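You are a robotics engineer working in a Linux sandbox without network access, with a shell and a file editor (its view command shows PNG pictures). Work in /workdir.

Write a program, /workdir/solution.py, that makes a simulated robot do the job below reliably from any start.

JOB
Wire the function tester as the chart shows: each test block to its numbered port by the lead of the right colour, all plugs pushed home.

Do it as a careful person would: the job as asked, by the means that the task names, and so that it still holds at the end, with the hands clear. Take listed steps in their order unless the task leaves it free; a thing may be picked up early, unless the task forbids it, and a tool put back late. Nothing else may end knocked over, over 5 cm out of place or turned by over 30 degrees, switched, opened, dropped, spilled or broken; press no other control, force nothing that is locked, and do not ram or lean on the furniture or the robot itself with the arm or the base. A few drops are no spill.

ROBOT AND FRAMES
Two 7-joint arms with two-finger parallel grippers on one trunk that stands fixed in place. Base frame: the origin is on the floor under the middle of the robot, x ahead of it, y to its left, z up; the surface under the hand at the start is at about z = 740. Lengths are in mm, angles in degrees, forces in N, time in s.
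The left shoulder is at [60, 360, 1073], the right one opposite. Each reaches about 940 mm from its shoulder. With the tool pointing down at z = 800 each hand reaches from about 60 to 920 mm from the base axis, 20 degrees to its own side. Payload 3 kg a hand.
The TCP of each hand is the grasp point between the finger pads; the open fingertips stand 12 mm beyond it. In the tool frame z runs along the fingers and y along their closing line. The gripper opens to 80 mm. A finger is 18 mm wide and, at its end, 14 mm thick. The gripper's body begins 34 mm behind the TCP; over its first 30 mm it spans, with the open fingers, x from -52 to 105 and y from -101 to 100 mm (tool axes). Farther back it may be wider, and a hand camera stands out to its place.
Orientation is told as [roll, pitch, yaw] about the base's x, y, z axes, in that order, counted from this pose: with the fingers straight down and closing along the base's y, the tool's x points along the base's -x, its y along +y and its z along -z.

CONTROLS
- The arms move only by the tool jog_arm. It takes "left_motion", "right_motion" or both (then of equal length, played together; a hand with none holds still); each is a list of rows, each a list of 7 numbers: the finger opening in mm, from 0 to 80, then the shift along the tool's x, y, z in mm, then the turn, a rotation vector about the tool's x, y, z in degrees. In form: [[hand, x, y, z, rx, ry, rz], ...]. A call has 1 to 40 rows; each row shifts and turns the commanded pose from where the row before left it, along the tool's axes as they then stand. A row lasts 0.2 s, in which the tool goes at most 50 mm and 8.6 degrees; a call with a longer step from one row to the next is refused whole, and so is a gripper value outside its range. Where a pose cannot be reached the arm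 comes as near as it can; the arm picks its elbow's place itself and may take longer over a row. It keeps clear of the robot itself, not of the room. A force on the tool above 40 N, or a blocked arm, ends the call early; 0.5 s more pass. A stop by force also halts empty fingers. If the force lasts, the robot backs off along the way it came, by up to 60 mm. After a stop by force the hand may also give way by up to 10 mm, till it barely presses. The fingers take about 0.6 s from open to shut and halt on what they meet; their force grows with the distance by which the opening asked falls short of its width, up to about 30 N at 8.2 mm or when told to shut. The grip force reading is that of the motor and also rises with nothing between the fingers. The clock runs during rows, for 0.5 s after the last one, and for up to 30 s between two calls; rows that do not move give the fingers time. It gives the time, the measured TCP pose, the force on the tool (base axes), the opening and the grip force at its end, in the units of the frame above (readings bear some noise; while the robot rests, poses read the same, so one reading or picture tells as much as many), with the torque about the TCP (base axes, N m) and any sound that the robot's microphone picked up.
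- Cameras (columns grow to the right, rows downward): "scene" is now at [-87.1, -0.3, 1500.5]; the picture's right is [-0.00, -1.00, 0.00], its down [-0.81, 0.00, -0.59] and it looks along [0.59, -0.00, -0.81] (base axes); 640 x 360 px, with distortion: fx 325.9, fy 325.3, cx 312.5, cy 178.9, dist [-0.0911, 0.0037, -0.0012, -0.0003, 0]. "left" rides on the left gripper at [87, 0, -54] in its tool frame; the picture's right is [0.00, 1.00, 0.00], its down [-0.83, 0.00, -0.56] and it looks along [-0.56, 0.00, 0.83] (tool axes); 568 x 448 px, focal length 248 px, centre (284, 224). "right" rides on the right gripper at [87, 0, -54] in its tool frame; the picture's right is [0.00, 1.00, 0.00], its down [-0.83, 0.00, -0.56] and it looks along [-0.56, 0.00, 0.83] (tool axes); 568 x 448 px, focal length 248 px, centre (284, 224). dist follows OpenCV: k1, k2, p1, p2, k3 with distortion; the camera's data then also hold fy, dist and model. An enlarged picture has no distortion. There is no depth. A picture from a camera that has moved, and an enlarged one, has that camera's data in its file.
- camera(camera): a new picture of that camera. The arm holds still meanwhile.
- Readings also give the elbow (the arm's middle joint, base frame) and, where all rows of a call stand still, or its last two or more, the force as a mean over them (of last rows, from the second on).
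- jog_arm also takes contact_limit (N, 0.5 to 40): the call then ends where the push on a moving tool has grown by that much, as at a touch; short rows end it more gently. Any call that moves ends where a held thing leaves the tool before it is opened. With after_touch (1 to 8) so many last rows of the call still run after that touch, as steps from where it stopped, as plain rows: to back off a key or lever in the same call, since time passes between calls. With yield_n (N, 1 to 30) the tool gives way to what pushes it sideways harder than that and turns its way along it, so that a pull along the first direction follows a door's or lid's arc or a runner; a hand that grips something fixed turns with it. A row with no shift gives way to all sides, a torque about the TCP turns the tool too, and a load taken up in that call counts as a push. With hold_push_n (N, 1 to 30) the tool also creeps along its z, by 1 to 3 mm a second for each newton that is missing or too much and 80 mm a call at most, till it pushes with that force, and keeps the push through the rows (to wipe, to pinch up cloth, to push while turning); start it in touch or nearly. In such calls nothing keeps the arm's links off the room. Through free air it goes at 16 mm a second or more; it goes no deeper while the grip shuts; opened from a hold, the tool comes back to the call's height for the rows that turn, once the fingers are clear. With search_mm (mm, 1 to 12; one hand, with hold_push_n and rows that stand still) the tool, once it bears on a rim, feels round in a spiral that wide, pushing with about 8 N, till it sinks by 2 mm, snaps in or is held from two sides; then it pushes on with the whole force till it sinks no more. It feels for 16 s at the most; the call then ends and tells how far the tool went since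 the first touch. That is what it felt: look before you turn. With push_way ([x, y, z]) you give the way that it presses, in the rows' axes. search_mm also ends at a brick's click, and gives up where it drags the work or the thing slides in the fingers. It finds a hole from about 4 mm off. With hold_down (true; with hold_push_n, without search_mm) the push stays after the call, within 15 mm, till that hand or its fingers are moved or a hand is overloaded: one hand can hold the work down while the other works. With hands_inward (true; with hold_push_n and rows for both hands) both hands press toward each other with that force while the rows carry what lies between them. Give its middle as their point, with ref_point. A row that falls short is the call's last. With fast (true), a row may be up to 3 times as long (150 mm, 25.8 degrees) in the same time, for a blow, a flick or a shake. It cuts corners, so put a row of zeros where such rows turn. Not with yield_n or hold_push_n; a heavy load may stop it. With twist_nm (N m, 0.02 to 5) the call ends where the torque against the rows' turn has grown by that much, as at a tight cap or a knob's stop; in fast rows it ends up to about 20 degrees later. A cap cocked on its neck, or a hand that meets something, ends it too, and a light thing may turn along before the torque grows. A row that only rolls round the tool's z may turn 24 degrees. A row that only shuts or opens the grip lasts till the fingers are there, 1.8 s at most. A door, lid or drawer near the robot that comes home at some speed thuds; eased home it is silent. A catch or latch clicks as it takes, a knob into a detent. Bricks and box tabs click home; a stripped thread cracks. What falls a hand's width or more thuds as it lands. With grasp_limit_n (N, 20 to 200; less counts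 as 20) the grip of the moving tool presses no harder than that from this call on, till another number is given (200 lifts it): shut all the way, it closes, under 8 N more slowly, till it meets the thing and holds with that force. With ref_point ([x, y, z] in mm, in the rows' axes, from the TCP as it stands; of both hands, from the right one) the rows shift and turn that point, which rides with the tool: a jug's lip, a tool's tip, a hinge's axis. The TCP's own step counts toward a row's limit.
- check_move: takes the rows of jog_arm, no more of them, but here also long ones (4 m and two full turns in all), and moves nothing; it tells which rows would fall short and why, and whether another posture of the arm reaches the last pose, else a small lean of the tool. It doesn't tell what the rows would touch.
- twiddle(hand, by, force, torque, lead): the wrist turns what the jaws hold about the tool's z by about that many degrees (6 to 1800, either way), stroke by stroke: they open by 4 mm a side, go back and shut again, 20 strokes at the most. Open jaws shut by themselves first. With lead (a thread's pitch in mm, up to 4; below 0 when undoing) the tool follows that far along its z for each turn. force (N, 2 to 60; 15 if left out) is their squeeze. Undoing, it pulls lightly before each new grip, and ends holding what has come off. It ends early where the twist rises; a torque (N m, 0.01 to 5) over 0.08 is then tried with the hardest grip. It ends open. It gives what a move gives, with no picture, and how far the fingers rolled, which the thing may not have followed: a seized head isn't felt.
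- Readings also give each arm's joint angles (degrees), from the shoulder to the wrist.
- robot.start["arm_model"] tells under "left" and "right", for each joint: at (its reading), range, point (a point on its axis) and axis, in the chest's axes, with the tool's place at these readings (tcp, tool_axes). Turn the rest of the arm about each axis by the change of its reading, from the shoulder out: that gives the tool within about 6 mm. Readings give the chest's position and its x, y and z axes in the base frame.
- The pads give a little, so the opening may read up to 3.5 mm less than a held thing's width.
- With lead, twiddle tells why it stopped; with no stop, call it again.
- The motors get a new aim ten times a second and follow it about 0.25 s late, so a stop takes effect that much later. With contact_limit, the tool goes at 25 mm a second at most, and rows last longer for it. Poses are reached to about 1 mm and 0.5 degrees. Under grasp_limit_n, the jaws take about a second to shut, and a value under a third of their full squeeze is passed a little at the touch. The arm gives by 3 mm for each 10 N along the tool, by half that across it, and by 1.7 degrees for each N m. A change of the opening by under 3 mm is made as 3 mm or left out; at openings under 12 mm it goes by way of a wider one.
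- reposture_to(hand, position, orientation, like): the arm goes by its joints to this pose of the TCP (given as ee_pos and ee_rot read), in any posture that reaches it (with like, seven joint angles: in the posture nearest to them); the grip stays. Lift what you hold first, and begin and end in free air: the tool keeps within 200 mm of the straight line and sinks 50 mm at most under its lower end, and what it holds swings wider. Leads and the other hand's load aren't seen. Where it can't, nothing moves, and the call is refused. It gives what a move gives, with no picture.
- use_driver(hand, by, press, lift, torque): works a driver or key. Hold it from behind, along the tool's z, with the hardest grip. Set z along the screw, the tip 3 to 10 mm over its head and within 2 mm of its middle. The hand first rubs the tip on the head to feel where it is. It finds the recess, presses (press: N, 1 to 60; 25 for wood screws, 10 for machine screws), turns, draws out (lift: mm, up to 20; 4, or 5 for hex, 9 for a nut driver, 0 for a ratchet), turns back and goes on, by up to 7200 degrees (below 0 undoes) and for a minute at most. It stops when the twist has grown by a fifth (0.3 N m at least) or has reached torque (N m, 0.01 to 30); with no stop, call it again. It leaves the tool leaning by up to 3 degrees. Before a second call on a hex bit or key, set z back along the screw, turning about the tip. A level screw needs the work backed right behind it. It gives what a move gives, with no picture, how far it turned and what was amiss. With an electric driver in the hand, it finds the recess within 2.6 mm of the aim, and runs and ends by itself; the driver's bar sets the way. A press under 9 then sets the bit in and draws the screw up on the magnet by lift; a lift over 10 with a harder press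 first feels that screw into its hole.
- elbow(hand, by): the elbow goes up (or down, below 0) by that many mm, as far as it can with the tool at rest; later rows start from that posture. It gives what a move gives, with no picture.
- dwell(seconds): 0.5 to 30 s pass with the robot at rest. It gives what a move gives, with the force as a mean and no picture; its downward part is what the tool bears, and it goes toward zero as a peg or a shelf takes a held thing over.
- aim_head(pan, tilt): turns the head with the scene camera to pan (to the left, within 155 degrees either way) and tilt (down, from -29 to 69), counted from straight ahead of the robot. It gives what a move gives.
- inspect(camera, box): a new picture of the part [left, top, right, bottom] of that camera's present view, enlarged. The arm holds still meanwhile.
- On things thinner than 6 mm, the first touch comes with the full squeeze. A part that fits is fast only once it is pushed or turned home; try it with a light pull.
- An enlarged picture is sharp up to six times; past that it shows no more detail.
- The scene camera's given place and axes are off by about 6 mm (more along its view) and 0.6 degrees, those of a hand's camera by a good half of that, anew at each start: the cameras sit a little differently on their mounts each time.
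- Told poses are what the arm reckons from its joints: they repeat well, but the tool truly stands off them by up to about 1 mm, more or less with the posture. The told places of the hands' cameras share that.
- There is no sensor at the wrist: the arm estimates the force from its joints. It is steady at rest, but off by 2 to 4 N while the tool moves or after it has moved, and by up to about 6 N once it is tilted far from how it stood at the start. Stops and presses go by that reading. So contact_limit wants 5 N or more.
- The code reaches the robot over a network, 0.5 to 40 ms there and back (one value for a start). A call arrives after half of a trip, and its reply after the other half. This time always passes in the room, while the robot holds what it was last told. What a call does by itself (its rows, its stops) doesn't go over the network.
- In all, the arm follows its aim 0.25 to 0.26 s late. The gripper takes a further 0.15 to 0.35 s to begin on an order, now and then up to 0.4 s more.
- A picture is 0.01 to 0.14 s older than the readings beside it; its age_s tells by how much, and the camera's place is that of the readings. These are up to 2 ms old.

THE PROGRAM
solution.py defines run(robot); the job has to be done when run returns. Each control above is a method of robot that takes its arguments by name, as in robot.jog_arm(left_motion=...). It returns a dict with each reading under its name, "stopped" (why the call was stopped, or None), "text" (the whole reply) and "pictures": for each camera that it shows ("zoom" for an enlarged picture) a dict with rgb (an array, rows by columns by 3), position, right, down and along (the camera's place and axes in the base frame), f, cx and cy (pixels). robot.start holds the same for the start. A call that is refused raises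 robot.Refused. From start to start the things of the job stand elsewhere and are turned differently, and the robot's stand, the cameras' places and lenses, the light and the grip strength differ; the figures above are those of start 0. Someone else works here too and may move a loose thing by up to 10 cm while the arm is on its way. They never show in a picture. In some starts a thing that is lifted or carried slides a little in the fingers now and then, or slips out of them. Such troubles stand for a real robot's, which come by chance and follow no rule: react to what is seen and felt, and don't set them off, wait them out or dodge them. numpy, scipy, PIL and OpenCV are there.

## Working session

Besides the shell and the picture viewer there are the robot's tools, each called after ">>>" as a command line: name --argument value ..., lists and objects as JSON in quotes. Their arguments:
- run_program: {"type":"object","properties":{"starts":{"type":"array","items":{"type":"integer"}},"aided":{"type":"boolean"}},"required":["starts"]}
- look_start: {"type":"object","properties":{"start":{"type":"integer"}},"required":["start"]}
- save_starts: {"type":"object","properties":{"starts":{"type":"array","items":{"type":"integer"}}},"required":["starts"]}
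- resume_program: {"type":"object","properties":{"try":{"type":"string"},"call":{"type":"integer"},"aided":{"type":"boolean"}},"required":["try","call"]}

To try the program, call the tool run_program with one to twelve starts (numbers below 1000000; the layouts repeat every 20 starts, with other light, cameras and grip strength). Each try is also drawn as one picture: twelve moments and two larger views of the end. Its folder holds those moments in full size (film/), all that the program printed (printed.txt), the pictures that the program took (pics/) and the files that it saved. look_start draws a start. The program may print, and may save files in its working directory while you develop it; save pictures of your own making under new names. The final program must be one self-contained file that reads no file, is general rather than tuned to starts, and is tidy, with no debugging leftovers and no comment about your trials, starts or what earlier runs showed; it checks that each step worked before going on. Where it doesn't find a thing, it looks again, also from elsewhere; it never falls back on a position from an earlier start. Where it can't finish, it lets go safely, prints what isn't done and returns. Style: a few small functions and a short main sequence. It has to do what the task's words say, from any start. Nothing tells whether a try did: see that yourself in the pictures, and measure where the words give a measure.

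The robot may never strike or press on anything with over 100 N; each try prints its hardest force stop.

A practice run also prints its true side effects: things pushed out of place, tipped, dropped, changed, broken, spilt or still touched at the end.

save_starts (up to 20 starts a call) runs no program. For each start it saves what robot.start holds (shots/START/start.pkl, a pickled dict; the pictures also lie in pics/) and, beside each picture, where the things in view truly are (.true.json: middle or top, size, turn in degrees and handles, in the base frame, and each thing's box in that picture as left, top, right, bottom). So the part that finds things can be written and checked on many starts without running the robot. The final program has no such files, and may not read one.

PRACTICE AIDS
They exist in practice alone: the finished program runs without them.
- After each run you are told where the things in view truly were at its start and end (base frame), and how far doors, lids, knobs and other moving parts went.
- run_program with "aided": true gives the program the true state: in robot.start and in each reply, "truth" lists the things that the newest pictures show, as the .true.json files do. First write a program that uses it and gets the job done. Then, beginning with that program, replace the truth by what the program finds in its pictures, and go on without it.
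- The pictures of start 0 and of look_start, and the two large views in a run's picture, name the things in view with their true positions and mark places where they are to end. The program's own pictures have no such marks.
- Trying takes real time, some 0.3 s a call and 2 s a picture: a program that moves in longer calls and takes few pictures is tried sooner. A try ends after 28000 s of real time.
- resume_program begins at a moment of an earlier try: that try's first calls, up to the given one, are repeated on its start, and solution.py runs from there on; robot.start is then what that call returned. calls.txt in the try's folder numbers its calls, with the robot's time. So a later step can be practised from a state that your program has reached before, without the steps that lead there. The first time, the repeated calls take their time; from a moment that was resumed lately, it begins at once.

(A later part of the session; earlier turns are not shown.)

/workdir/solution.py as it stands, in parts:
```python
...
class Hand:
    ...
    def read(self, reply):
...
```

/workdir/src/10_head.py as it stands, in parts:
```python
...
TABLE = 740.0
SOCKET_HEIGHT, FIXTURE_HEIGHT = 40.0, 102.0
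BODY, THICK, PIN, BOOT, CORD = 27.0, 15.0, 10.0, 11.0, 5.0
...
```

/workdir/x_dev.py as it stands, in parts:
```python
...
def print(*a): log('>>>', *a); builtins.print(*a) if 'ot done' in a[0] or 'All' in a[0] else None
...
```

```bash
cd /workdir; sed -n 860,1300p solution.py
```

```text
    if table.at(plugs, pads[2:-2] + 5 * UP).min() > 12:
        return NARROW_OPENING, grip_pose(plug, heading, CORD + 1)


def landing(bench, table, clearances, colour, socket, hand):
    """Where the hand is to begin laying a hanging lead toward that socket, for its far plug to lie free; and the cost."""
    cords, plugs, _ = clearances
    wall, places = bench.wall, table.places
    side = np.sign(sum(bench.wiring[colour]) - 2 * socket) * wall.right
    holds = places + OVERHANG * wall.inward + 45 * side
    cost = lack(table.at(cords, places), 40) + 2 * lack(table.at(plugs, places), 80)
    cost += 0.15 * lack(table.at(table.inside, places), 80) ** 2 + 3 * lack(wall.gap(places), 175)
    cost += 3 * lack((places - wall.sockets[socket]) @ side, 100) + 20 * lack(holds[:, 1] * hand.sign, -ACROSS)
    cost += abs(apart(places, wall.sockets[socket]) - bench.lengths[colour] + 100)
    return holds[cost.argmin()], cost.min()


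def hoists(bench, table, clearances, end, hand):
    """For either socket, the way that lifts the whole lead clear and lays it down on top of all others, with its cost."""
    wall, height = bench.wall, bench.lengths[end.colour] + 25
    middle = end.course.mean(0)
    middle += (wall.gap(middle) - np.clip(wall.gap(middle) + 30, 170, 250) + OVERHANG) * wall.inward
    middle[1] = hand.sign * max(middle[1] * hand.sign, -ACROSS)
    for socket in bench.wiring[end.colour]:
        hold, cost = landing(bench, table, clearances, end.colour, socket, hand)
        yield cost, socket, [Pose(at_height(point, height), wall.heading, HOIST_LEAN) for point in (middle, hold)]


def carries(bench, action, hand, end, opening, pose, ways):
    """The steps that take a plug in that pose and bring it to its socket by one of the ways."""
    for cost, socket, path in ways:
        seat = bench.seat(socket)
        cost += hand.strain(seat.point) + hand.strain(pose.point) + bench.distrust(action, end, pose.point)
        path = [pose.at_height(200 if path else CARRY), *path, bench.before(socket, 72, CARRY), seat]
        yield Step(cost, action, hand, end, opening, pose, path, socket)


def free_grip(bench, table, clearances, end, hand):
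    """The opening and the pose that take the plug as it lies, or None."""
    grip = end.plug and plug_grip(table, clearances, end.colour, end.plug, hand.turned(end.plug.heading, end.plug.point))
    return grip if grip and bench.room(grip[1], GRIP_OPENING) > 3 else None


def plugging_steps(bench, table, clearances, end, hand):
    """Ways to carry a plug that lies free to a socket; the first plug of a lead goes by a hoist."""
    grip = free_grip(bench, table, clearances, end, hand)
    if grip and abs(grip[1].heading) < 200:
        ways = [(0, bench.free(end.colour)[0], [])] if bench.anchors(end.colour) else hoists(bench, table, clearances, end, hand)
        yield from carries(bench, plug_in, hand, end, *grip, ways)


def replugging_steps(bench, table, clearances, end, hand):
    """Ways to begin the lead anew: its seated plug is drawn out and goes by a hoist."""
    for socket in bench.anchors(end.colour):
        ways = hoists(bench, table, clearances, end, hand)
        for step in carries(bench, plug_anew, hand, end, GRIP_OPENING, bench.seat(socket), ways):
            step.path[0] = bench.before(socket, 100, 200)
            yield step


def cord_places(end):
    """Places on the nearer half of the cord: their distance from the plug's middle, the point and the heading toward the plug."""
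    for i in range(3, len(end.course) // 2, 2):
        yield BODY / 2 + BOOT + 5 * i, end.course[i], heading_of(end.course[i - 3] - end.course[i + 3])


def best_pinch(bench, table, clearances, end, hand, flip):
    """The best way to take the cord, with the camera toward the plug or (flip) away from it.

    Near the wall the hand only has room if the fingers close at a skew to the cord.
    Far from the plug is a last resort, as the cord then folds and may hook on a finger.
    """
    ways = []
    for length, point, heading in cord_places(end):
        cost = 0.6 * abs(length - 55) + DISTRUST * (length > 110) + hand.strain(point) + bench.distrust(lay_out, end, point)
        for skew, lean in product((0, 25, -25, 40, -40, 50, -50, 60, -60), (0, 9, -9)):
            pose = over_table(point, hand.turned(heading + skew + flip, point), lean, PINCH_CLEARANCE)
            to_wall = unit(heading + skew) @ bench.wall.inward
            if abs(pose.heading) < 235 and bench.wall.gap(point) > 30:
                ways.append((cost + 0.7 * abs(skew) + abs(lean) + 20 * to_wall, pose, skew, length))
    for cost, pose, skew, length in sorted(ways, key=lambda way: way[0]):
        cos, sin, _ = unit(abs(skew))
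        opening = round(2 * (7 + 9 * sin) / cos)
        pads = at_height(pose.point, CORD / 2) + np.linspace(-1, 1, 15)[:, None] * (opening / 2 + 7) * unit(pose.heading + 90)
        cords, plugs, own = (table.at(clearance, pads) for clearance in clearances)
        if cords.min() > 11.5 and plugs.min() > 16 and own[[0, -1]].min() > 10.5 and bench.room(pose, opening) > 3:
            return cost, opening, pose, pose.heading - skew, length


def free_place(bench, table, clearances, end, heading, length):
    """Where to put down a cord, held that far from its plug, so that the plug lies free with that heading.

    The cord behind the hand is neither to be pushed nor to drag its other plug far, and is to keep off other plugs.
    """
    cords, plugs, _ = clearances
    places, way = table.places, unit(heading)
    moved = apart(places, end.plug.point if end.plug else end.course[0])
    holds = places - length * way
    behind = end.course[int((length - BODY / 2 - BOOT) / 5):]
    tail = behind[:40][-1]
    pads = places + np.linspace(-25, 25, 6)[:, None, None] * np.cross(UP, way)
    cost = 0.4 * moved + 10 * lack(moved, 45) + 8 * lack(table.at(cords, pads).min(0), 18) + 3 * lack(table.at(cords, holds), 15)
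    cost += 1.5 * lack(apart(holds, tail), apart(behind[0], tail) - 10) + lack(5 * len(behind) + 80, apart(holds, behind[-1]))
    cost += 3 * lack((holds - tail) @ unit(heading_of(behind[0] - tail)), apart(behind[0], tail) / 2)
    cost += 3 * lack(table.at(plugs, np.linspace(holds, tail, 8)[1:5]).min(0), 25)
    for points, from_plugs in ((places, 45), (holds, 25)):
        cost += 10 * (lack(table.at(plugs, points), from_plugs) + 3 * lack(table.at(table.inside, points), 55)
                      + lack(bench.wall.gap(points), bench.least_gap(points)))
    for socket in bench.anchors(end.colour):
        boot = bench.wall.sockets[socket] - (BODY + BOOT) * bench.wall.inward
        cost += 50 * lack(bench.lengths[end.colour] - length - 60, np.maximum(apart(holds, boot), apart(places - 60 * way, boot)))
    return holds[cost.argmin()]


def laying_steps(bench, table, clearances, end, hand):
    """Ways to take the end by its cord and lay it in a free place, along the wall."""
    needless = 0.6 * DISTRUST * bool(free_grip(bench, table, clearances, end, hand))
    for flip in (0, 180):
        pinch = best_pinch(bench, table, clearances, end, hand, flip)
        if pinch:
            cost, opening, pose, square, length = pinch
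            square += np.clip((bench.wall.heading - square) % 180 - 90, -50, 50)
            goal = over_table(free_place(bench, table, clearances, end, square - flip, length), square, 0, 4)
            via = goal.shifted(max(length - 60, 0) * unit(square - flip)).at_height(max(CARRY, 30 + 0.8 * length))
            if bench.room(goal, GRIP_OPENING) > 3:
                cost += needless + lack(180, abs(square))
                yield Step(cost, lay_out, hand, end, opening, pose, [pose.at_height(CARRY), via, goal])


def raking_steps(bench, table, clearances, end, hand):
    """Ways to set the shut fingers down between the wall and the cord, and draw it out.

    A cord that lies some way out already is drawn farther only where nothing else helps.
    """
    for length, point, heading in cord_places(end):
        gap = bench.wall.gap(point)
        draw, cost = (85 - gap, 120) if gap < 70 else (55, DISTRUST)
        path = point - np.linspace(-18, draw + 10, 12)[:, None] * bench.wall.inward
        if abs(unit(heading) @ bench.wall.inward) > 0.6 or table.at(table.inside, path).min() < 30:
            continue
        clutter = sum(lack(table.at(clearance, path), 22).mean() for clearance in clearances[:2])
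        cost += 0.3 * abs(length - 115) + 10 * clutter + hand.strain(point) + bench.distrust(rake, end, point)
        for behind, (turn, lean) in product((14, 9, 6, 3), ((180, -10), (180, -20), (180, -28), (0, 35), (0, 44))):
            pose = over_table(point + behind * bench.wall.inward, hand.turned(bench.wall.heading + turn, point), lean, PINCH_CLEARANCE)
            if behind >= 14 - 0.25 * abs(lean) - 6 * (turn == 0) and bench.room(pose, 0) > 1.5:
                goal = pose.shifted(-(draw + behind) * bench.wall.inward)
                lens = np.linspace(pose.point, goal.point, 8) + pose.axes @ hand.LENS
                grazing = (lens[0, 2] < TABLE + 2 * THICK) * lack(table.at(clearances[1], lens).min(), 22)
                yield Step(cost + 8 * (lack(behind, 9) + grazing) + abs(lean), rake, hand, end, 0, pose, [goal])
                break


def queue(bench, table, leads):
    """The leads in the order in which to wire them: one that is begun, then the nearest to the wall and uppermost."""
    def place(colour):
        course = max((end.course for end in leads[colour]), key=len)
        covered = len(table.lying_on(ndimage.zoom(course, (3, 1), order=1)) & set(leads) - {colour})
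        return bench.wall.gap(course).mean() + 30 * covered - 1000 * len(bench.anchors(colour))
    return [leads[colour] for colour in sorted(leads, key=place)]


def next_step(bench, table, hands):
    """First fetch leads that lie with both plugs at the foot of the wall; then wire lead after lead."""
    def cramped(end):
        return not end.plug or bench.room(grip_pose(end.plug, end.plug.heading, 1.5), GRIP_OPENING) <= 3

    leads = {colour: ends for colour in COLOURS if (ends := bench.ends(table, colour))}
    clearances = {colour: table.clearances(colour, [leads[other][0].course for other in leads if other != colour])
                  for colour in leads}
    order, freeing = queue(bench, table, leads), (laying_steps, raking_steps, replugging_steps)
    stages = [(ends, freeing) for ends in order if all(map(cramped, ends))] + [*product(order, ((plugging_steps,), freeing))]
    for most in DISTRUST * np.array([1, 2, 3, 5, np.inf]):
        for ends, kinds in stages:
            steps = [step for end, kind, hand in product(ends, kinds, hands)
                     for step in kind(bench, table, clearances[end.colour], end, hand) if step.cost < most]
            for step in sorted(steps, key=lambda step: step.cost)[:12]:
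                if step.hand.reaches(step.pose.at_height(150), step.pose, *step.path):
                    return step


# ---------------------------------------------------------------- the steps

def close_up(hand, wall, point):
    """The map round that point, from the hand's camera."""
    picture, sheet = hand.camera.look(), plan_sheet(point, hand.pose.heading, (120, 120))
    return Map(sheet, *picture.sample(sheet.points), picture.position, wall)


def look_down(step, wall):
    """Bring the hand over its pose; the map of what lies there now."""
    step.hand.opening = float(step.opening)
    step.hand.go(step.pose.at_height(150), step.pose.at_height(CARRY))
    return close_up(step.hand, wall, at_height(step.pose.point, CORD / 2))


def check_hold(hand, widths):
    if not widths[0] < hand.width < widths[1]:
        raise Failed(f'the {hand.side} hand does not hold what it should')


def take(hand, pose, openings, widths):
    """Come down round the thing with the first of the openings that passes it, and shut the fingers on it."""
    for hand.opening in openings:
        if hand.lower(pose):
            hand.grip(0)
            return check_hold(hand, widths)
    raise Failed(f'the {hand.side} hand came to rest on something')


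def let_go(hand):
    """Open a little, and wide once the fingers are over the plugs, so that no cord stays between them."""
    hand.grip(GRIP_OPENING)
    above = hand.pose.shifted(25 * UP)
    hand.move(above, step=15)
    hand.settle(above)
    hand.grip(80)
    hand.move(hand.pose.raised(150), step=20)


def put_down(hand, pose):
    """Set what the hand holds down in that pose or, where the arm cannot fold so far, a little farther out."""
    for out in (0, 20, 40):
        goal = pose.shifted(out * unit(heading_of(pose.point - hand.shoulder)) + UP)
        if hand.width > 1 and (out == 0 or hand.pose.point[2] > goal.point[2] + 25):
            for waypoint in (hand.pose.raised(CARRY), goal.at_height(CARRY), goal):
                hand.move(waypoint, contact_limit=GENTLE)


def take_aim(bench, hand, socket):
    """Look at the plug in the hand; the pose that holds it level, with its pin a little before its socket."""
    check_hold(hand, PLUG_WIDTHS)
    hand.camera.look()
    picture = hand.camera.zoom(hand.pose.point + np.array(list(product((-20, 42), (-15, 15), (-8, 25)))) @ hand.axes.T)
    root, level = fit_held(picture, hand.pose, 45 * (hand.width > THICK + 2))
    for more in (0, 2, -2, 3.5, -4):
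        seat = Pose(bench.wall.sockets[socket], bench.wall.heading, level + more)
        seat = seat.shifted(-seat.axes @ root)
        if 0 < seat.lean < 60 and seat.point[2] > TABLE + 28 and bench.room(seat, THICK) > 0.5 and hand.reaches(seat):
            return seat.shifted(-(PIN + 12) * bench.wall.inward)
    raise Failed(f'the {bench.colour(socket)} plug sits askew in the fingers')


def press(hand, wall, way):
    """Push toward the wall till the plug stands firm; tells whether it was heard to snap in."""
    ahead = [0.0, *map(float, 2 * hand.axes.T @ wall.inward), 0.0, 0.0, 0.0]
    return 'snap' in hand.jog([ahead] * (way // 2), contact_limit=PUSH)['text']


def rock_in(bench, hand, socket):
    """Tip a plug whose pin binds down and up about its socket, pushing each time; tells whether it snapped in."""
    for pose in [hand.pose.tipped(by, bench.wall.sockets[socket]) for by in (-6, 6)]:
        if bench.room(pose, THICK) > 0.5:
            hand.move(pose, contact_limit=PUSH)
            if 'snap' in hand.reply['text'] or press(hand, bench.wall, 12):
                return True
    return False


def push_home(bench, hand, socket):
    """Push the held plug into its socket; where the pin meets the rim, draw back, look again and aim a little beside.

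    The socket draws the hand onto its axis, which puts the measured row of sockets right.
    """
    wall, outlook = bench.wall, hand.pose
    for aside, up in ((0, 0), (0, 0), (2.5, -1), (-2.5, 1)):
        ready = take_aim(bench, hand, socket).shifted(aside * wall.right + up * UP)
        hand.ease(ready)
        hand.settle(ready)
        check_hold(hand, PLUG_WIDTHS)
        if press(hand, wall, 40) or rock_in(bench, hand, socket):
            wall.sockets += 0.5 * np.clip((hand.pose.point - wall.sockets[socket]) @ wall.right, -2, 2) * wall.right
            bench.seated.add(socket)
            return
        hand.move(hand.pose.shifted((wall.gap(hand.pose.point) - wall.gap(ready.point)) * wall.inward), step=10)
        hand.ease(outlook)
    raise Failed(f'the {bench.colour(socket)} plug did not snap in')


def carry_home(bench, step, origin):
    """Carry the held plug along the path and push it home; if that fails, lay it back or before its socket."""
    hand = step.hand
    try:
        hand.ease(*step.path[:-1])
        origin = bench.before(step.socket, 130, origin.point[2] - TABLE)
        push_home(bench, hand, step.socket)
    except Failed:
        put_down(hand, origin)
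        raise


def plug_in(bench, step):
    """Take the plug where the hand's camera finds it, and bring it home."""
    hand, colour = step.hand, step.end.colour
    view = look_down(step, bench.wall)
    plug = min(view.plugs(colour), key=lambda plug: apart(plug.point, step.end.plug.point), default=None)
    same = plug and apart(plug.point, step.end.plug.point) < 15 and abs(turn := wrap(plug.heading - step.pose.heading)) < 30
    grip = same and plug_grip(view, view.clearances(colour), colour, plug, step.pose.heading + turn)
    if not grip or bench.room(grip[1], GRIP_OPENING) < 0:
        raise Failed(f'the {colour} plug does not lie free where it was seen')
    opening, pose = grip
    take(hand, pose, sorted({opening, GRIP_OPENING}), PLUG_WIDTHS)
    carry_home(bench, step, pose)


def take_seated(hand, seat):
    hand.opening = float(GRIP_OPENING)
    hand.go(seat.at_height(150), seat.at_height(CARRY))
    hand.ease(seat)
    hand.grip(0)
    check_hold(hand, PLUG_WIDTHS)


def plug_anew(bench, step):
    """Draw the lead's seated plug out, and bring it home again by a way that frees the other."""
    take_seated(step.hand, step.pose)
    step.hand.go(step.pose.shifted(-25 * bench.wall.inward))
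    bench.seated -= set(bench.wiring[step.end.colour])
    carry_home(bench, step, step.pose.shifted(-130 * bench.wall.inward).at_height(17))


def lay_out(bench, step):
    """Take the cord near its plug, and lay that end down where the plug can be taken."""
    hand = step.hand
    middle = look_down(step, bench.wall).cord_near(step.end.colour, step.pose.point, step.pose.heading + 90, step.end.eye)
    pose = over_table(middle, step.pose.heading, step.pose.lean, PINCH_CLEARANCE)
    if bench.room(pose, step.opening) < 1:
        pose = step.pose
    take(hand, pose, [step.opening], CORD_WIDTHS)
    try:
        hand.ease(*step.path[:-1])
        check_hold(hand, CORD_WIDTHS)
    except Failed:
        put_down(hand, pose)
        raise
    hand.move(step.path[-1], contact_limit=GENTLE)


def rake(bench, step):
    """Draw the cord away from the wall with the shut fingers."""
    hand = step.hand
    hand.opening = 0.0
    hand.go(step.pose.at_height(150), step.pose.at_height(CARRY))
    hand.lower(step.pose)
    hand.ease(*step.path)
    hand.move(hand.pose.shifted(4 * bench.wall.inward).at_height(CARRY), step=15)


def press_again(bench, hand, socket, rocking):
    """Take a seated plug and push it once more, as a tug on its cord may have drawn it out a little."""
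    try:
        take_seated(hand, bench.seat(socket))
        if not press(hand, bench.wall, 24) and rocking:
            rock_in(bench, hand, socket)
    except Failed as reason:
        print(f'A plug was not pushed a second time: {reason}.')
    let_go(hand)


def plug_gap(bench, hand, socket):
    """How far the middle of a seated plug is from the wall, going by its rear half as seen from straight above."""
    wall, place = bench.wall, bench.wall.sockets[socket]
    hand.move(hand.viewpoint(at_height(place - BODY * wall.inward, 185), wall.heading, 5))
    view = close_up(hand, wall, place - BODY * wall.inward)
    evidence = view.evidence(bench.colour(socket)) * np.float32(wall.gap(view.sheet.points) > BODY / 2)
    return max(np.arange(8, 24, 0.25), key=lambda gap: max(
        view.likeness(evidence, place - gap * wall.inward + aside * wall.right, wall.heading) for aside in (-2, -1, 0, 1, 2)))


# ---------------------------------------------------------------- the job

def read_bench(head, hands):
    """Read the chart and measure the fixture; if that fails, again with the head at other angles."""
    for pan, tilt in HEAD_VIEWS:
        head.robot.aim_head(pan=pan, tilt=tilt)
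        head.look()
        try:
            wall = find_wall(head)
            wiring, blocks, ports = read_wiring(head, wall)
            return Bench(calibrate(head, hands, wall, blocks, ports), wiring, blocks, ports)
        except Failed as reason:
            print(f'Looking again: {reason}.')
    raise Failed('the chart or the sockets cannot be made out, so no lead is plugged in')


def find_step(bench, head, hands):
    """The next step, or None if all plugs are in; if none is found, again with the head at other angles."""
    for pan, tilt in HEAD_VIEWS:
        head.robot.aim_head(pan=pan, tilt=tilt)
        table = survey(head, hands, bench.wall)
        bench.seated -= table.empty(bench.wall.sockets)
        if not bench.loose():
            return None
        if step := next_step(bench, table, hands):
            return step
    raise Failed(f'no hand can get at what is still loose ({bench.loose()})')


def wire(bench, head, hands):
    """Step after step, till all plugs are seen to be in."""
    for _ in range(MOST_STEPS):
        step = find_step(bench, head, hands)
        if step is None:
            return
        bench.tried.append(step)
        try:
            step.action(bench, step)
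        except Failed as reason:
            print(f'Trying otherwise: {reason}.')
        let_go(step.hand)
        step.hand.park()
    raise Failed(f'after many tries some leads are still loose ({bench.loose()})')


def press_all(bench, hands, doubtful):
    """Push every plug once more, rocking the doubtful ones; the sockets whose plugs still stand out of the row."""
    found = set()
    for hand in hands:
        own = [socket for socket, place in enumerate(bench.wall.sockets) if hand is min(hands, key=lambda hand: hand.strain(place))]
        for socket in own:
            press_again(bench, hand, socket, socket in doubtful)
        gaps = {socket: plug_gap(bench, hand, socket) for socket in own[::-1]}
        found |= {socket for socket, gap in gaps.items() if gap > np.median([*gaps.values()]) + 2}
        hand.park()
    return found


def run(robot):
    head, hands = Camera(robot, 'scene'), [Hand(robot, side) for side in SIDES]
    for hand in hands:
        hand.park()
    try:
        bench, doubtful = read_bench(head, hands), set()
        for _ in range(4):
            wire(bench, head, hands)
            doubtful = press_all(bench, hands, doubtful)
            if not doubtful and not find_step(bench, head, hands):
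                print('All leads are plugged in as the chart shows.')
                return
        print('Not done: some plugs do not stay home.')
    except Failed as reason:
        print(f'Not done: {reason}.')
```

```bash
cd /workdir; for f in src/[1-8]*.py; do python3 - "$f" <<'E'
import sys
p=sys.argv[1]; s=open(p).read().strip('\n')+'\n\n\n'; open(p,'w').write(s)
E
done
python3 - <<'E'
p='/workdir/src/90_main.py'; s=open(p).read().strip('\n')+'\n'; open(p,'w').write(s)
E
./mk.sh; python3 - <<'E'
import ast,re
s=open('/workdir/solution.py').read()
t=ast.parse(s)
names=set()
for n in ast.walk(t):
    if isinstance(n,(ast.FunctionDef,ast.ClassDef)): names.add(n.name)
for n in t.body:
    if isinstance(n,ast.Assign):
        for x in ast.walk(n.targets[0]):
            if isinstance(x,ast.Name): names.add(x.id)
    if isinstance(n,(ast.Import,ast.ImportFrom)):
        for a in n.names: names.add(a.asname or a.name)
for n in sorted(names):
    c=len(re.findall(r'\b'+n+r'\b',s))
    if c<2: print('unused',n)
# unused args
for n in ast.walk(t):
    if isinstance(n,ast.FunctionDef):
        used={x.id for x in ast.walk(n) if isinstance(x,ast.Name)}
        for a in n.args.args:
            if a.arg not in used and a.arg!='self': print('unused arg',n.name,a.arg)
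print(max(len(l) for l in s.splitlines()), len(s.splitlines()))
print(re.findall(r'open\(|truth|pickle|imwrite',s))
E
python3 -m pyflakes solution.py 2>&1 | head; grep -n -B3 '^# ---' solution.py | head -60; cp solution.py tmp/solution_final_a.py
```

```text
unused FIXTURE_HEIGHT
135 1304
[]
python3.13: No module named pyflakes
71-    return minimize(misfit, start, method='Nelder-Mead', options={'initial_simplex': simplex, 'xatol': 0.1, 'fatol': tolerance}).x
72-
73-
74:# ---------------------------------------------------------------- pictures
--
174-    return np.reshape(dots, (-1, 3))
175-
176-
177:# ---------------------------------------------------------------- the fixture and the chart
--
308-    return wiring, list(blocks), list(ports)
309-
310-
311:# ---------------------------------------------------------------- the hands
--
463-                self.read(reply)
464-
465-
466:# ---------------------------------------------------------------- calibration
--
538-    return wall
539-
540-
541:# ---------------------------------------------------------------- what lies on the table
--
687-    return Map(sheet, rgb, valid, eye, wall)
688-
689-
690:# ---------------------------------------------------------------- the plug in the hand
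--
734-    return [ahead + BODY / 2 * cos, 0, up + BODY / 2 * sin] @ frame @ pose.axes, pose.lean - pitch
735-
736-
737:# ---------------------------------------------------------------- what to do next
--
1041-                    return step
1042-
1043-
1044:# ---------------------------------------------------------------- the steps
--
1229-        view.likeness(evidence, place - gap * wall.inward + aside * wall.right, wall.heading) for aside in (-2, -1, 0, 1, 2)))
1230-
1231-
1232:# ---------------------------------------------------------------- the job
```

```bash
cd /workdir; grep -n FIXTURE_HEIGHT src/*.py *.py | grep -v '^solution' | head; sed -i 's/^SOCKET_HEIGHT, FIXTURE_HEIGHT = 40.0, 102.0$/SOCKET_HEIGHT = 40.0/' src/10_head.py; ./mk.sh; sed -n 20,36p solution.py; python3 -c "import solution"; cp solution.py tmp/solution_final_a.py; md5sum solution.py
```

```text
src/10_head.py:26:SOCKET_HEIGHT, FIXTURE_HEIGHT = 40.0, 102.0
from scipy.sparse import coo_matrix, csgraph
from scipy.spatial import KDTree
from scipy.spatial.transform import Rotation

UP = np.array([0.0, 0.0, 1.0])
TABLE = 740.0
SOCKET_HEIGHT = 40.0
BODY, THICK, PIN, BOOT, CORD = 27.0, 15.0, 10.0, 11.0, 5.0
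GRIP_BACK, GRIP_LEAN, GRIP_OPENING, NARROW_OPENING = 3.5, 15.0, 28, 20
PLUG_WIDTHS, CORD_WIDTHS = (11.0, 21.5), (0.8, 9.0)
CARRY, PINCH_CLEARANCE, DISTRUST = 90.0, 1.0, 1000.0
HOIST_LEAN, OVERHANG, ACROSS = 35.0, 55.0, 280.0
GENTLE, PUSH = 7, 23
HEAD_VIEWS, MOST_STEPS = ((0, 47), (6, 43), (-6, 51), (12, 47)), 70
HUES = {'red': 0, 'yellow': 48, 'green': 135, 'blue': 218}
COLOURS = [*HUES, 'white']
SIDES = {'left': 1, 'right': -1}
e6e4fcee66547695c336bcddecbfd57d  solution.py
```

>>> run_program --starts '[1000,1021,1042,1063,1084,1105,1126,1147,1168,1189]' --aided false

```text
start 1000: the program ran to its end; ended at 1087 s after 563 calls; force stops 0; side effects: none; picture: runs/031_start1000/film.png
truly, at the start (base frame, mm): red lead middle [459.0, 39.0, 743.0]; red plug middle [466.0, 315.0, 747.0], turned -91.0 degrees; red plug middle [447.0, -236.0, 747.0], turned -99.0 degrees; blue lead middle [281.0, 70.0, 743.0]; blue plug middle [282.0, 346.0, 747.0], turned -89.0 degrees; blue plug middle [284.0, -206.0, 747.0], turned -84.0 degrees; yellow lead middle [505.0, 115.0, 743.0]; yellow plug middle [512.0, 301.0, 747.0], turned -103.0 degrees; yellow plug middle [494.0, -70.0, 747.0], turned -81.0 degrees; green lead middle [424.0, -154.0, 743.0]; green plug middle [439.0, 61.0, 747.0], turned 80.0 degrees; green plug middle [411.0, -370.0, 747.0], turned -134.0 degrees; white lead middle [375.0, 10.0, 743.0]; white plug middle [336.0, 232.0, 747.0], turned 103.0 degrees; white plug middle [409.0, -213.0, 747.0], turned 96.0 degrees; wiring chart middle [782.0, 126.0, 906.0], turned -86.0 degrees
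truly, at the end (base frame, mm): red lead middle [393.0, 245.0, 756.0]; red plug middle [508.0, 405.0, 780.0], turned -170.0 degrees; red plug middle [508.0, 65.0, 780.0], turned -90.0 degrees; blue lead middle [390.0, 150.0, 758.0]; blue plug middle [508.0, -25.0, 780.0], turned 90.0 degrees; blue plug middle [508.0, 310.0, 780.0], turned -51.0 degrees; yellow lead middle [412.0, 166.0, 763.0]; yellow plug middle [508.0, 215.0, 780.0], turned 137.0 degrees; yellow plug middle [508.0, 110.0, 780.0], turned 90.0 degrees; green lead middle [407.0, -84.0, 758.0]; green plug middle [508.0, 20.0, 780.0], turned -87.0 degrees; green plug middle [508.0, -195.0, 780.0], turned 84.0 degrees; white lead middle [405.0, -190.0, 758.0]; white plug middle [508.0, -310.0, 780.0], turned 31.0 degrees; white plug middle [508.0, -70.0, 780.0], turned -179.0 degrees
Trying otherwise: the left hand came to rest on something.
All leads are plugged in as the chart shows.

start 1021: the program ran to its end; ended at 1150 s after 571 calls; force stops 1, the hardest at 40 N; side effects: none; picture: runs/031_start1021/film.png
truly, at the start (base frame, mm): red lead middle [433.0, 162.0, 743.0]; red plug middle [463.0, 436.0, 747.0], turned -96.0 degrees; red plug middle [399.0, -112.0, 747.0], turned -104.0 degrees; blue lead middle [289.0, 58.0, 743.0]; blue plug middle [309.0, 333.0, 747.0], turned -93.0 degrees; blue plug middle [274.0, -217.0, 747.0], turned -88.0 degrees; yellow lead middle [474.0, -30.0, 743.0]; yellow plug middle [472.0, 155.0, 747.0], turned -100.0 degrees; yellow plug middle [473.0, -216.0, 747.0], turned -78.0 degrees; green lead middle [315.0, 5.0, 743.0]; green plug middle [324.0, 221.0, 747.0], turned -92.0 degrees; green plug middle [311.0, -211.0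, 747.0], turned -96.0 degrees; white lead middle [360.0, 71.0, 743.0]; white plug middle [372.0, 296.0, 747.0], turned -93.0 degrees; white plug middle [343.0, -155.0, 747.0], turned -87.0 degrees; wiring chart middle [757.0, -58.0, 906.0], turned -93.0 degrees
truly, at the end (base frame, mm): red lead middle [395.0, 225.0, 756.0]; red plug middle [508.0, 405.0, 780.0], turned -90.0 degrees; red plug middle [508.0, 65.0, 780.0], turned -87.0 degrees; blue lead middle [390.0, 144.0, 758.0]; blue plug middle [508.0, -25.0, 780.0], turned 90.0 degrees; blue plug middle [508.0, 310.0, 780.0], turned 134.0 degrees; yellow lead middle [411.0, 163.0, 760.0]; yellow plug middle [508.0, 110.0, 780.0], turned -58.0 degrees; yellow plug middle [508.0, 215.0, 780.0], turned 137.0 degrees; green lead middle [408.0, -88.0, 758.0]; green plug middle [508.0, -195.0, 780.0], turned -117.0 degrees; green plug middle [508.0, 20.0, 780.0], turned -130.0 degrees; white lead middle [405.0, -188.0, 758.0]; white plug middle [508.0, -310.0, 780.0], turned -11.0 degrees; white plug middle [508.0, -70.0, 780.0], turned 17.0 degrees
All leads are plugged in as the chart shows.

start 1042: the program ran to its end; ended at 1015 s after 510 calls; force stops 0; side effects: none; picture: runs/031_start1042/film.png
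truly, at the start (base frame, mm): red lead middle [421.0, -88.0, 743.0]; red plug middle [404.0, 187.0, 747.0], turned -86.0 degrees; red plug middle [433.0, -364.0, 747.0], turned -94.0 degrees; blue lead middle [281.0, 104.0, 743.0]; blue plug middle [282.0, 380.0, 747.0], turned -89.0 degrees; blue plug middle [285.0, -172.0, 747.0], turned -84.0 degrees; yellow lead middle [456.0, 12.0, 743.0]; yellow plug middle [460.0, 198.0, 747.0], turned -102.0 degrees; yellow plug middle [448.0, -174.0, 747.0], turned -80.0 degrees; green lead middle [320.0, 13.0, 743.0]; green plug middle [302.0, 228.0, 747.0], turned -84.0 degrees; green plug middle [344.0, -202.0, 747.0], turned -89.0 degrees; white lead middle [378.0, -18.0, 743.0]; white plug middle [364.0, 207.0, 747.0], turned -87.0 degrees; white plug middle [388.0, -244.0, 747.0], turned -80.0 degrees; wiring chart middle [767.0, -86.0, 906.0], turned -92.0 degrees
truly, at the end (base frame, mm): red lead middle [396.0, 173.0, 756.0]; red plug middle [508.0, 355.0, 780.0], turned 34.0 degrees; red plug middle [508.0, 15.0, 780.0], turned -90.0 degrees; blue lead middle [390.0, 101.0, 757.0]; blue plug middle [508.0, -75.0, 780.0], turned 90.0 degrees; blue plug middle [508.0, 260.0, 780.0], turned -68.0 degrees; yellow lead middle [416.0, 126.0, 762.0]; yellow plug middle [508.0, 165.0, 780.0], turned 90.0 degrees; yellow plug middle [508.0, 60.0, 780.0], turned -169.0 degrees; green lead middle [407.0, -140.0, 759.0]; green plug middle [508.0, -245.0, 780.0], turned -137.0 degrees; green plug middle [508.0, -30.0, 780.0], turned 90.0 degrees; white lead middle [404.0, -241.0, 758.0]; white plug middle [508.0, -120.0, 780.0], turned -90.0 degrees; white plug middle [508.0, -360.0, 780.0], turned -160.0 degrees
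All leads are plugged in as the chart shows.

start 1063: the program ran to its end; ended at 1230 s after 603 calls; force stops 0; side effects: none; picture: runs/031_start1063/film.png
truly, at the start (base frame, mm): red lead middle [498.0, -49.0, 743.0]; red plug middle [494.0, 226.0, 747.0], turned -89.0 degrees; red plug middle [496.0, -325.0, 747.0], turned -97.0 degrees; blue lead middle [363.0, 55.0, 743.0]; blue plug middle [321.0, 327.0, 747.0], turned -80.0 degrees; blue plug middle [410.0, -217.0, 747.0], turned -75.0 degrees; yellow lead middle [445.0, -33.0, 743.0]; yellow plug middle [441.0, 153.0, 747.0], turned -99.0 degrees; yellow plug middle [446.0, -219.0, 747.0], turned -77.0 degrees; green lead middle [336.0, -98.0, 744.0]; green plug middle [326.0, 117.0, 747.0], turned -106.0 degrees; green plug middle [358.0, -313.0, 747.0], turned -85.0 degrees; white lead middle [325.0, 0.0, 743.0]; white plug middle [350.0, 224.0, 747.0], turned -93.0 degrees; white plug middle [306.0, -223.0, 747.0], turned -88.0 degrees; wiring chart middle [770.0, 103.0, 906.0], turned -93.0 degrees
truly, at the end (base frame, mm): red lead middle [398.0, 221.0, 758.0]; red plug middle [508.0, 65.0, 780.0], turned 133.0 degrees; red plug middle [508.0, 405.0, 780.0], turned 172.0 degrees; blue lead middle [392.0, 139.0, 755.0]; blue plug middle [508.0, 310.0, 780.0], turned 134.0 degrees; blue plug middle [508.0, -25.0, 780.0], turned -115.0 degrees; yellow lead middle [411.0, 164.0, 759.0]; yellow plug middle [508.0, 110.0, 779.0], turned 8.0 degrees; yellow plug middle [508.0, 215.0, 780.0], turned -131.0 degrees; green lead middle [408.0, -84.0, 758.0]; green plug middle [508.0, -195.0, 780.0], turned 60.0 degrees; green plug middle [508.0, 20.0, 780.0], turned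 -17.0 degrees; white lead middle [404.0, -193.0, 760.0]; white plug middle [508.0, -70.0, 780.0], turned -90.0 degrees; white plug middle [508.0, -310.0, 780.0], turned -178.0 degrees
All leads are plugged in as the chart shows.

start 1084: the program ran to its end; ended at 981 s after 524 calls; force stops 1, the hardest at 40 N; side effects: test white lead b is still touched; picture: runs/031_start1084/film.png
truly, at the start (base frame, mm): red lead middle [525.0, 21.0, 743.0]; red plug middle [497.0, 296.0, 747.0], turned -84.0 degrees; red plug middle [548.0, -253.0, 747.0], turned -93.0 degrees; blue lead middle [385.0, 72.0, 743.0]; blue plug middle [428.0, 344.0, 747.0], turned -97.0 degrees; blue plug middle [347.0, -201.0, 747.0], turned -92.0 degrees; yellow lead middle [488.0, -20.0, 743.0]; yellow plug middle [493.0, 165.0, 747.0], turned -103.0 degrees; yellow plug middle [480.0, -206.0, 747.0], turned -80.0 degrees; green lead middle [426.0, -190.0, 743.0]; green plug middle [448.0, 25.0, 747.0], turned -95.0 degrees; green plug middle [408.0, -405.0, 747.0], turned -99.0 degrees; white lead middle [515.0, -86.0, 743.0]; white plug middle [526.0, 140.0, 748.0], turned -96.0 degrees; white plug middle [501.0, -311.0, 747.0], turned -88.0 degrees; wiring chart middle [838.0, -76.0, 906.0], turned -92.0 degrees
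truly, at the end (base frame, mm): red lead middle [442.0, 186.0, 757.0]; red plug middle [557.0, 15.0, 780.0], turned -173.0 degrees; red plug middle [558.0, 355.0, 780.0], turned 90.0 degrees; blue lead middle [439.0, 99.0, 758.0]; blue plug middle [558.0, 260.0, 780.0], turned 32.0 degrees; blue plug middle [558.0, -75.0, 780.0], turned -90.0 degrees; yellow lead middle [463.0, 110.0, 761.0]; yellow plug middle [558.0, 165.0, 780.0], turned 24.0 degrees; yellow plug middle [558.0, 60.0, 780.0], turned -173.0 degrees; green lead middle [457.0, -136.0, 758.0]; green plug middle [558.0, -245.0, 780.0], turned -18.0 degrees; green plug middle [558.0, -30.0, 780.0], turned 108.0 degrees; white lead middle [362.0, 412.0, 898.0]; white plug middle [270.0, 336.0, 710.0], turned 99.0 degrees; white plug middle [380.0, 504.0, 1058.0], turned 31.0 degrees
Trying otherwise: the right hand came to rest on something.
Trying otherwise: the right hand does not hold what it should.
Trying otherwise: the right hand is held back.
Trying otherwise: the left hand does not hold what it should.
Trying otherwise: the left hand came to rest on something.
Trying otherwise: the left hand does not hold what it should.
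Not done: no hand can get at what is still loose (white).

start 1105: the program ran to its end; ended at 1111 s after 606 calls; force stops 0; side effects: none; picture: runs/031_start1105/film.png
truly, at the start (base frame, mm): red lead middle [559.0, -33.0, 744.0]; red plug middle [574.0, 241.0, 747.0], turned -116.0 degrees; red plug middle [525.0, -306.0, 747.0], turned -92.0 degrees; blue lead middle [436.0, 41.0, 743.0]; blue plug middle [455.0, 316.0, 747.0], turned -93.0 degrees; blue plug middle [421.0, -235.0, 747.0], turned -88.0 degrees; yellow lead middle [626.0, 107.0, 743.0]; yellow plug middle [638.0, 292.0, 747.0], turned -104.0 degrees; yellow plug middle [611.0, -78.0, 747.0], turned -82.0 degrees; green lead middle [470.0, -9.0, 743.0]; green plug middle [464.0, 207.0, 747.0], turned -88.0 degrees; green plug middle [480.0, -224.0, 747.0], turned -92.0 degrees; white lead middle [577.0, 32.0, 743.0]; white plug middle [532.0, 252.0, 747.0], turned -48.0 degrees; white plug middle [583.0, -191.0, 747.0], turned -68.0 degrees
truly, at the end (base frame, mm): red lead middle [573.0, 209.0, 761.0]; red plug middle [658.0, 65.0, 780.0], turned -90.0 degrees; red plug middle [658.0, 405.0, 780.0], turned 125.0 degrees; blue lead middle [539.0, 149.0, 758.0]; blue plug middle [658.0, 310.0, 780.0], turned -179.0 degrees; blue plug middle [658.0, -25.0, 780.0], turned -90.0 degrees; yellow lead middle [565.0, 159.0, 758.0]; yellow plug middle [658.0, 215.0, 780.0], turned -40.0 degrees; yellow plug middle [658.0, 110.0, 780.0], turned -137.0 degrees; green lead middle [556.0, -88.0, 760.0]; green plug middle [658.0, 20.0, 780.0], turned 174.0 degrees; green plug middle [658.0, -195.0, 780.0], turned -174.0 degrees; white lead middle [556.0, -186.0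, 757.0]; white plug middle [658.0, -70.0, 780.0], turned -49.0 degrees; white plug middle [658.0, -310.0, 780.0], turned -168.0 degrees
Trying otherwise: the red plug does not lie free where it was seen.
Trying otherwise: the red plug does not lie free where it was seen.
All leads are plugged in as the chart shows.

start 1126: the program ran to its end; ended at 950 s after 505 calls; force stops 0; side effects: none; picture: runs/031_start1126/film.png
truly, at the start (base frame, mm): red lead middle [506.0, 118.0, 744.0]; red plug middle [540.0, 390.0, 747.0], turned -49.0 degrees; red plug middle [416.0, -137.0, 751.0], turned -166.0 degrees; blue lead middle [389.0, 2.0, 743.0]; blue plug middle [403.0, 278.0, 747.0], turned -92.0 degrees; blue plug middle [379.0, -273.0, 747.0], turned -87.0 degrees; yellow lead middle [574.0, -1.0, 743.0]; yellow plug middle [554.0, 184.0, 747.0], turned -95.0 degrees; yellow plug middle [589.0, -186.0, 747.0], turned -73.0 degrees; green lead middle [419.0, -84.0, 743.0]; green plug middle [409.0, 131.0, 747.0], turned -83.0 degrees; green plug middle [434.0, -300.0, 747.0], turned -94.0 degrees; white lead middle [485.0, -2.0, 743.0]; white plug middle [473.0, 223.0, 747.0], turned -88.0 degrees; white plug middle [491.0, -228.0, 747.0], turned -81.0 degrees; wiring chart middle [888.0, 28.0, 906.0], turned -82.0 degrees
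truly, at the end (base frame, mm): red lead middle [493.0, 224.0, 757.0]; red plug middle [608.0, 405.0, 780.0], turned -90.0 degrees; red plug middle [608.0, 65.0, 780.0], turned 43.0 degrees; blue lead middle [490.0, 146.0, 757.0]; blue plug middle [608.0, 310.0, 780.0], turned 170.0 degrees; blue plug middle [608.0, -25.0, 780.0], turned -24.0 degrees; yellow lead middle [515.0, 166.0, 761.0]; yellow plug middle [608.0, 215.0, 780.0], turned 90.0 degrees; yellow plug middle [608.0, 110.0, 780.0], turned -111.0 degrees; green lead middle [507.0, -88.0, 759.0]; green plug middle [608.0, 20.0, 780.0], turned 174.0 degrees; green plug middle [608.0, -195.0, 780.0], turned 5.0 degrees; white lead middle [505.0, -191.0, 758.0]; white plug middle [608.0, -70.0, 780.0], turned 48.0 degrees; white plug middle [608.0, -310.0, 780.0], turned 137.0 degrees
All leads are plugged in as the chart shows.

start 1147: the program ran to its end; ended at 928 s after 475 calls; force stops 0; side effects: none; picture: runs/031_start1147/film.png
truly, at the start (base frame, mm): red lead middle [512.0, -74.0, 743.0]; red plug middle [498.0, 201.0, 747.0], turned -87.0 degrees; red plug middle [522.0, -350.0, 747.0], turned -95.0 degrees; blue lead middle [396.0, -88.0, 743.0]; blue plug middle [430.0, 186.0, 747.0], turned -96.0 degrees; blue plug middle [367.0, -362.0, 747.0], turned -91.0 degrees; yellow lead middle [556.0, -24.0, 743.0]; yellow plug middle [568.0, 162.0, 747.0], turned -105.0 degrees; yellow plug middle [540.0, -209.0, 747.0], turned -82.0 degrees; green lead middle [443.0, -223.0, 743.0]; green plug middle [433.0, -8.0, 747.0], turned -86.0 degrees; green plug middle [458.0, -438.0, 747.0], turned -91.0 degrees; white lead middle [472.0, -59.0, 743.0]; white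 plug middle [464.0, 167.0, 747.0], turned -89.0 degrees; white plug middle [474.0, -285.0, 747.0], turned -82.0 degrees; wiring chart middle [870.0, -126.0, 906.0], turned -93.0 degrees
truly, at the end (base frame, mm): red lead middle [491.0, 130.0, 757.0]; red plug middle [608.0, -35.0, 780.0], turned -41.0 degrees; red plug middle [608.0, 305.0, 780.0], turned 90.0 degrees; blue lead middle [489.0, 46.0, 758.0]; blue plug middle [608.0, 210.0, 780.0], turned 13.0 degrees; blue plug middle [608.0, -125.0, 780.0], turned -90.0 degrees; yellow lead middle [511.0, 66.0, 765.0]; yellow plug middle [608.0, 10.0, 780.0], turned 166.0 degrees; yellow plug middle [608.0, 115.0, 780.0], turned -159.0 degrees; green lead middle [506.0, -189.0, 759.0]; green plug middle [608.0, -80.0, 780.0], turned 70.0 degrees; green plug middle [608.0, -295.0, 780.0], turned 36.0 degrees; white lead middle [505.0, -291.0, 758.0]; white plug middle [608.0, -170.0, 780.0], turned -45.0 degrees; white plug middle [608.0, -410.0, 780.0], turned -137.0 degrees
All leads are plugged in as the chart shows.

start 1168: the program ran to its end; ended at 1044 s after 562 calls; force stops 0; side effects: none; picture: runs/031_start1168/film.png
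truly, at the start (base frame, mm): red lead middle [432.0, -77.0, 743.0]; red plug middle [389.0, 195.0, 747.0], turned 108.0 degrees; red plug middle [471.0, -350.0, 747.0], turned 101.0 degrees; blue lead middle [324.0, 59.0, 743.0]; blue plug middle [318.0, 335.0, 747.0], turned -87.0 degrees; blue plug middle [336.0, -217.0, 747.0], turned -82.0 degrees; yellow lead middle [528.0, -92.0, 743.0]; yellow plug middle [521.0, 94.0, 747.0], turned -102.0 degrees; yellow plug middle [532.0, -277.0, 747.0], turned -76.0 degrees; green lead middle [375.0, -180.0, 743.0]; green plug middle [372.0, 35.0, 747.0], turned -88.0 degrees; green plug middle [383.0, -396.0, 747.0], turned -93.0 degrees; white lead middle [494.0, -198.0, 743.0]; white plug middle [540.0, 23.0, 748.0], turned -103.0 degrees; white plug middle [446.0, -418.0, 747.0], turned -97.0 degrees; wiring chart middle [816.0, 18.0, 906.0], turned -80.0 degrees
truly, at the end (base frame, mm): red lead middle [441.0, 138.0, 756.0]; red plug middle [558.0, 305.0, 780.0], turned 58.0 degrees; red plug middle [558.0, -35.0, 780.0], turned 179.0 degrees; blue lead middle [440.0, 47.0, 758.0]; blue plug middle [558.0, -125.0, 780.0], turned 103.0 degrees; blue plug middle [558.0, 210.0, 780.0], turned 90.0 degrees; yellow lead middle [464.0, 61.0, 760.0]; yellow plug middle [558.0, 115.0, 780.0], turned 120.0 degrees; yellow plug middle [558.0, 10.0, 780.0], turned 143.0 degrees; green lead middle [456.0, -188.0, 759.0]; green plug middle [558.0, -80.0, 780.0], turned -68.0 degrees; green plug middle [558.0, -295.0, 780.0], turned 113.0 degrees; white lead middle [454.0, -288.0, 757.0]; white plug middle [558.0, -410.0, 779.0], turned 3.0 degrees; white plug middle [558.0, -170.0, 780.0], turned 159.0 degrees
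Trying otherwise: the right hand is held back.
Trying otherwise: the left hand is held back.
Trying otherwise: the left hand is held back.
All leads are plugged in as the chart shows.

start 1189: the program ran to its end; ended at 1025 s after 541 calls; force stops 0; side effects: none; picture: runs/031_start1189/film.png
truly, at the start (base frame, mm): red lead middle [460.0, -1.0, 743.0]; red plug middle [421.0, 272.0, 747.0], turned 25.0 degrees; red plug middle [490.0, -275.0, 747.0], turned 124.0 degrees; blue lead middle [293.0, -30.0, 743.0]; blue plug middle [288.0, 246.0, 747.0], turned -83.0 degrees; blue plug middle [302.0, -306.0, 747.0], turned -74.0 degrees; yellow lead middle [466.0, 124.0, 745.0]; yellow plug middle [477.0, 310.0, 747.0], turned -142.0 degrees; yellow plug middle [452.0, -61.0, 748.0], turned -83.0 degrees; green lead middle [321.0, -19.0, 743.0]; green plug middle [334.0, 197.0, 747.0], turned -91.0 degrees; green plug middle [318.0, -234.0, 747.0], turned -69.0 degrees; white lead middle [341.0, 64.0, 744.0]; white plug middle [371.0, 288.0, 747.0], turned 82.0 degrees; white plug middle [311.0, -160.0, 748.0], turned -96.0 degrees; wiring chart middle [784.0, 194.0, 906.0], turned -83.0 degrees
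truly, at the end (base frame, mm): red lead middle [391.0, 288.0, 758.0]; red plug middle [508.0, 455.0, 780.0], turned -90.0 degrees; red plug middle [508.0, 115.0, 780.0], turned -30.0 degrees; blue lead middle [390.0, 199.0, 758.0]; blue plug middle [508.0, 25.0, 780.0], turned 90.0 degrees; blue plug middle [508.0, 360.0, 780.0], turned 66.0 degrees; yellow lead middle [412.0, 223.0, 766.0]; yellow plug middle [508.0, 160.0, 780.0], turned 9.0 degrees; yellow plug middle [508.0, 265.0, 780.0], turned 17.0 degrees; green lead middle [407.0, -39.0, 759.0]; green plug middle [508.0, -145.0, 780.0], turned 77.0 degrees; green plug middle [508.0, 70.0, 780.0], turned -134.0 degrees; white lead middle [404.0, -141.0, 757.0]; white plug middle [508.0, -260.0, 780.0], turned -4.0 degrees; white plug middle [508.0, -20.0, 780.0], turned -133.0 degrees
All leads are plugged in as the chart shows.
```

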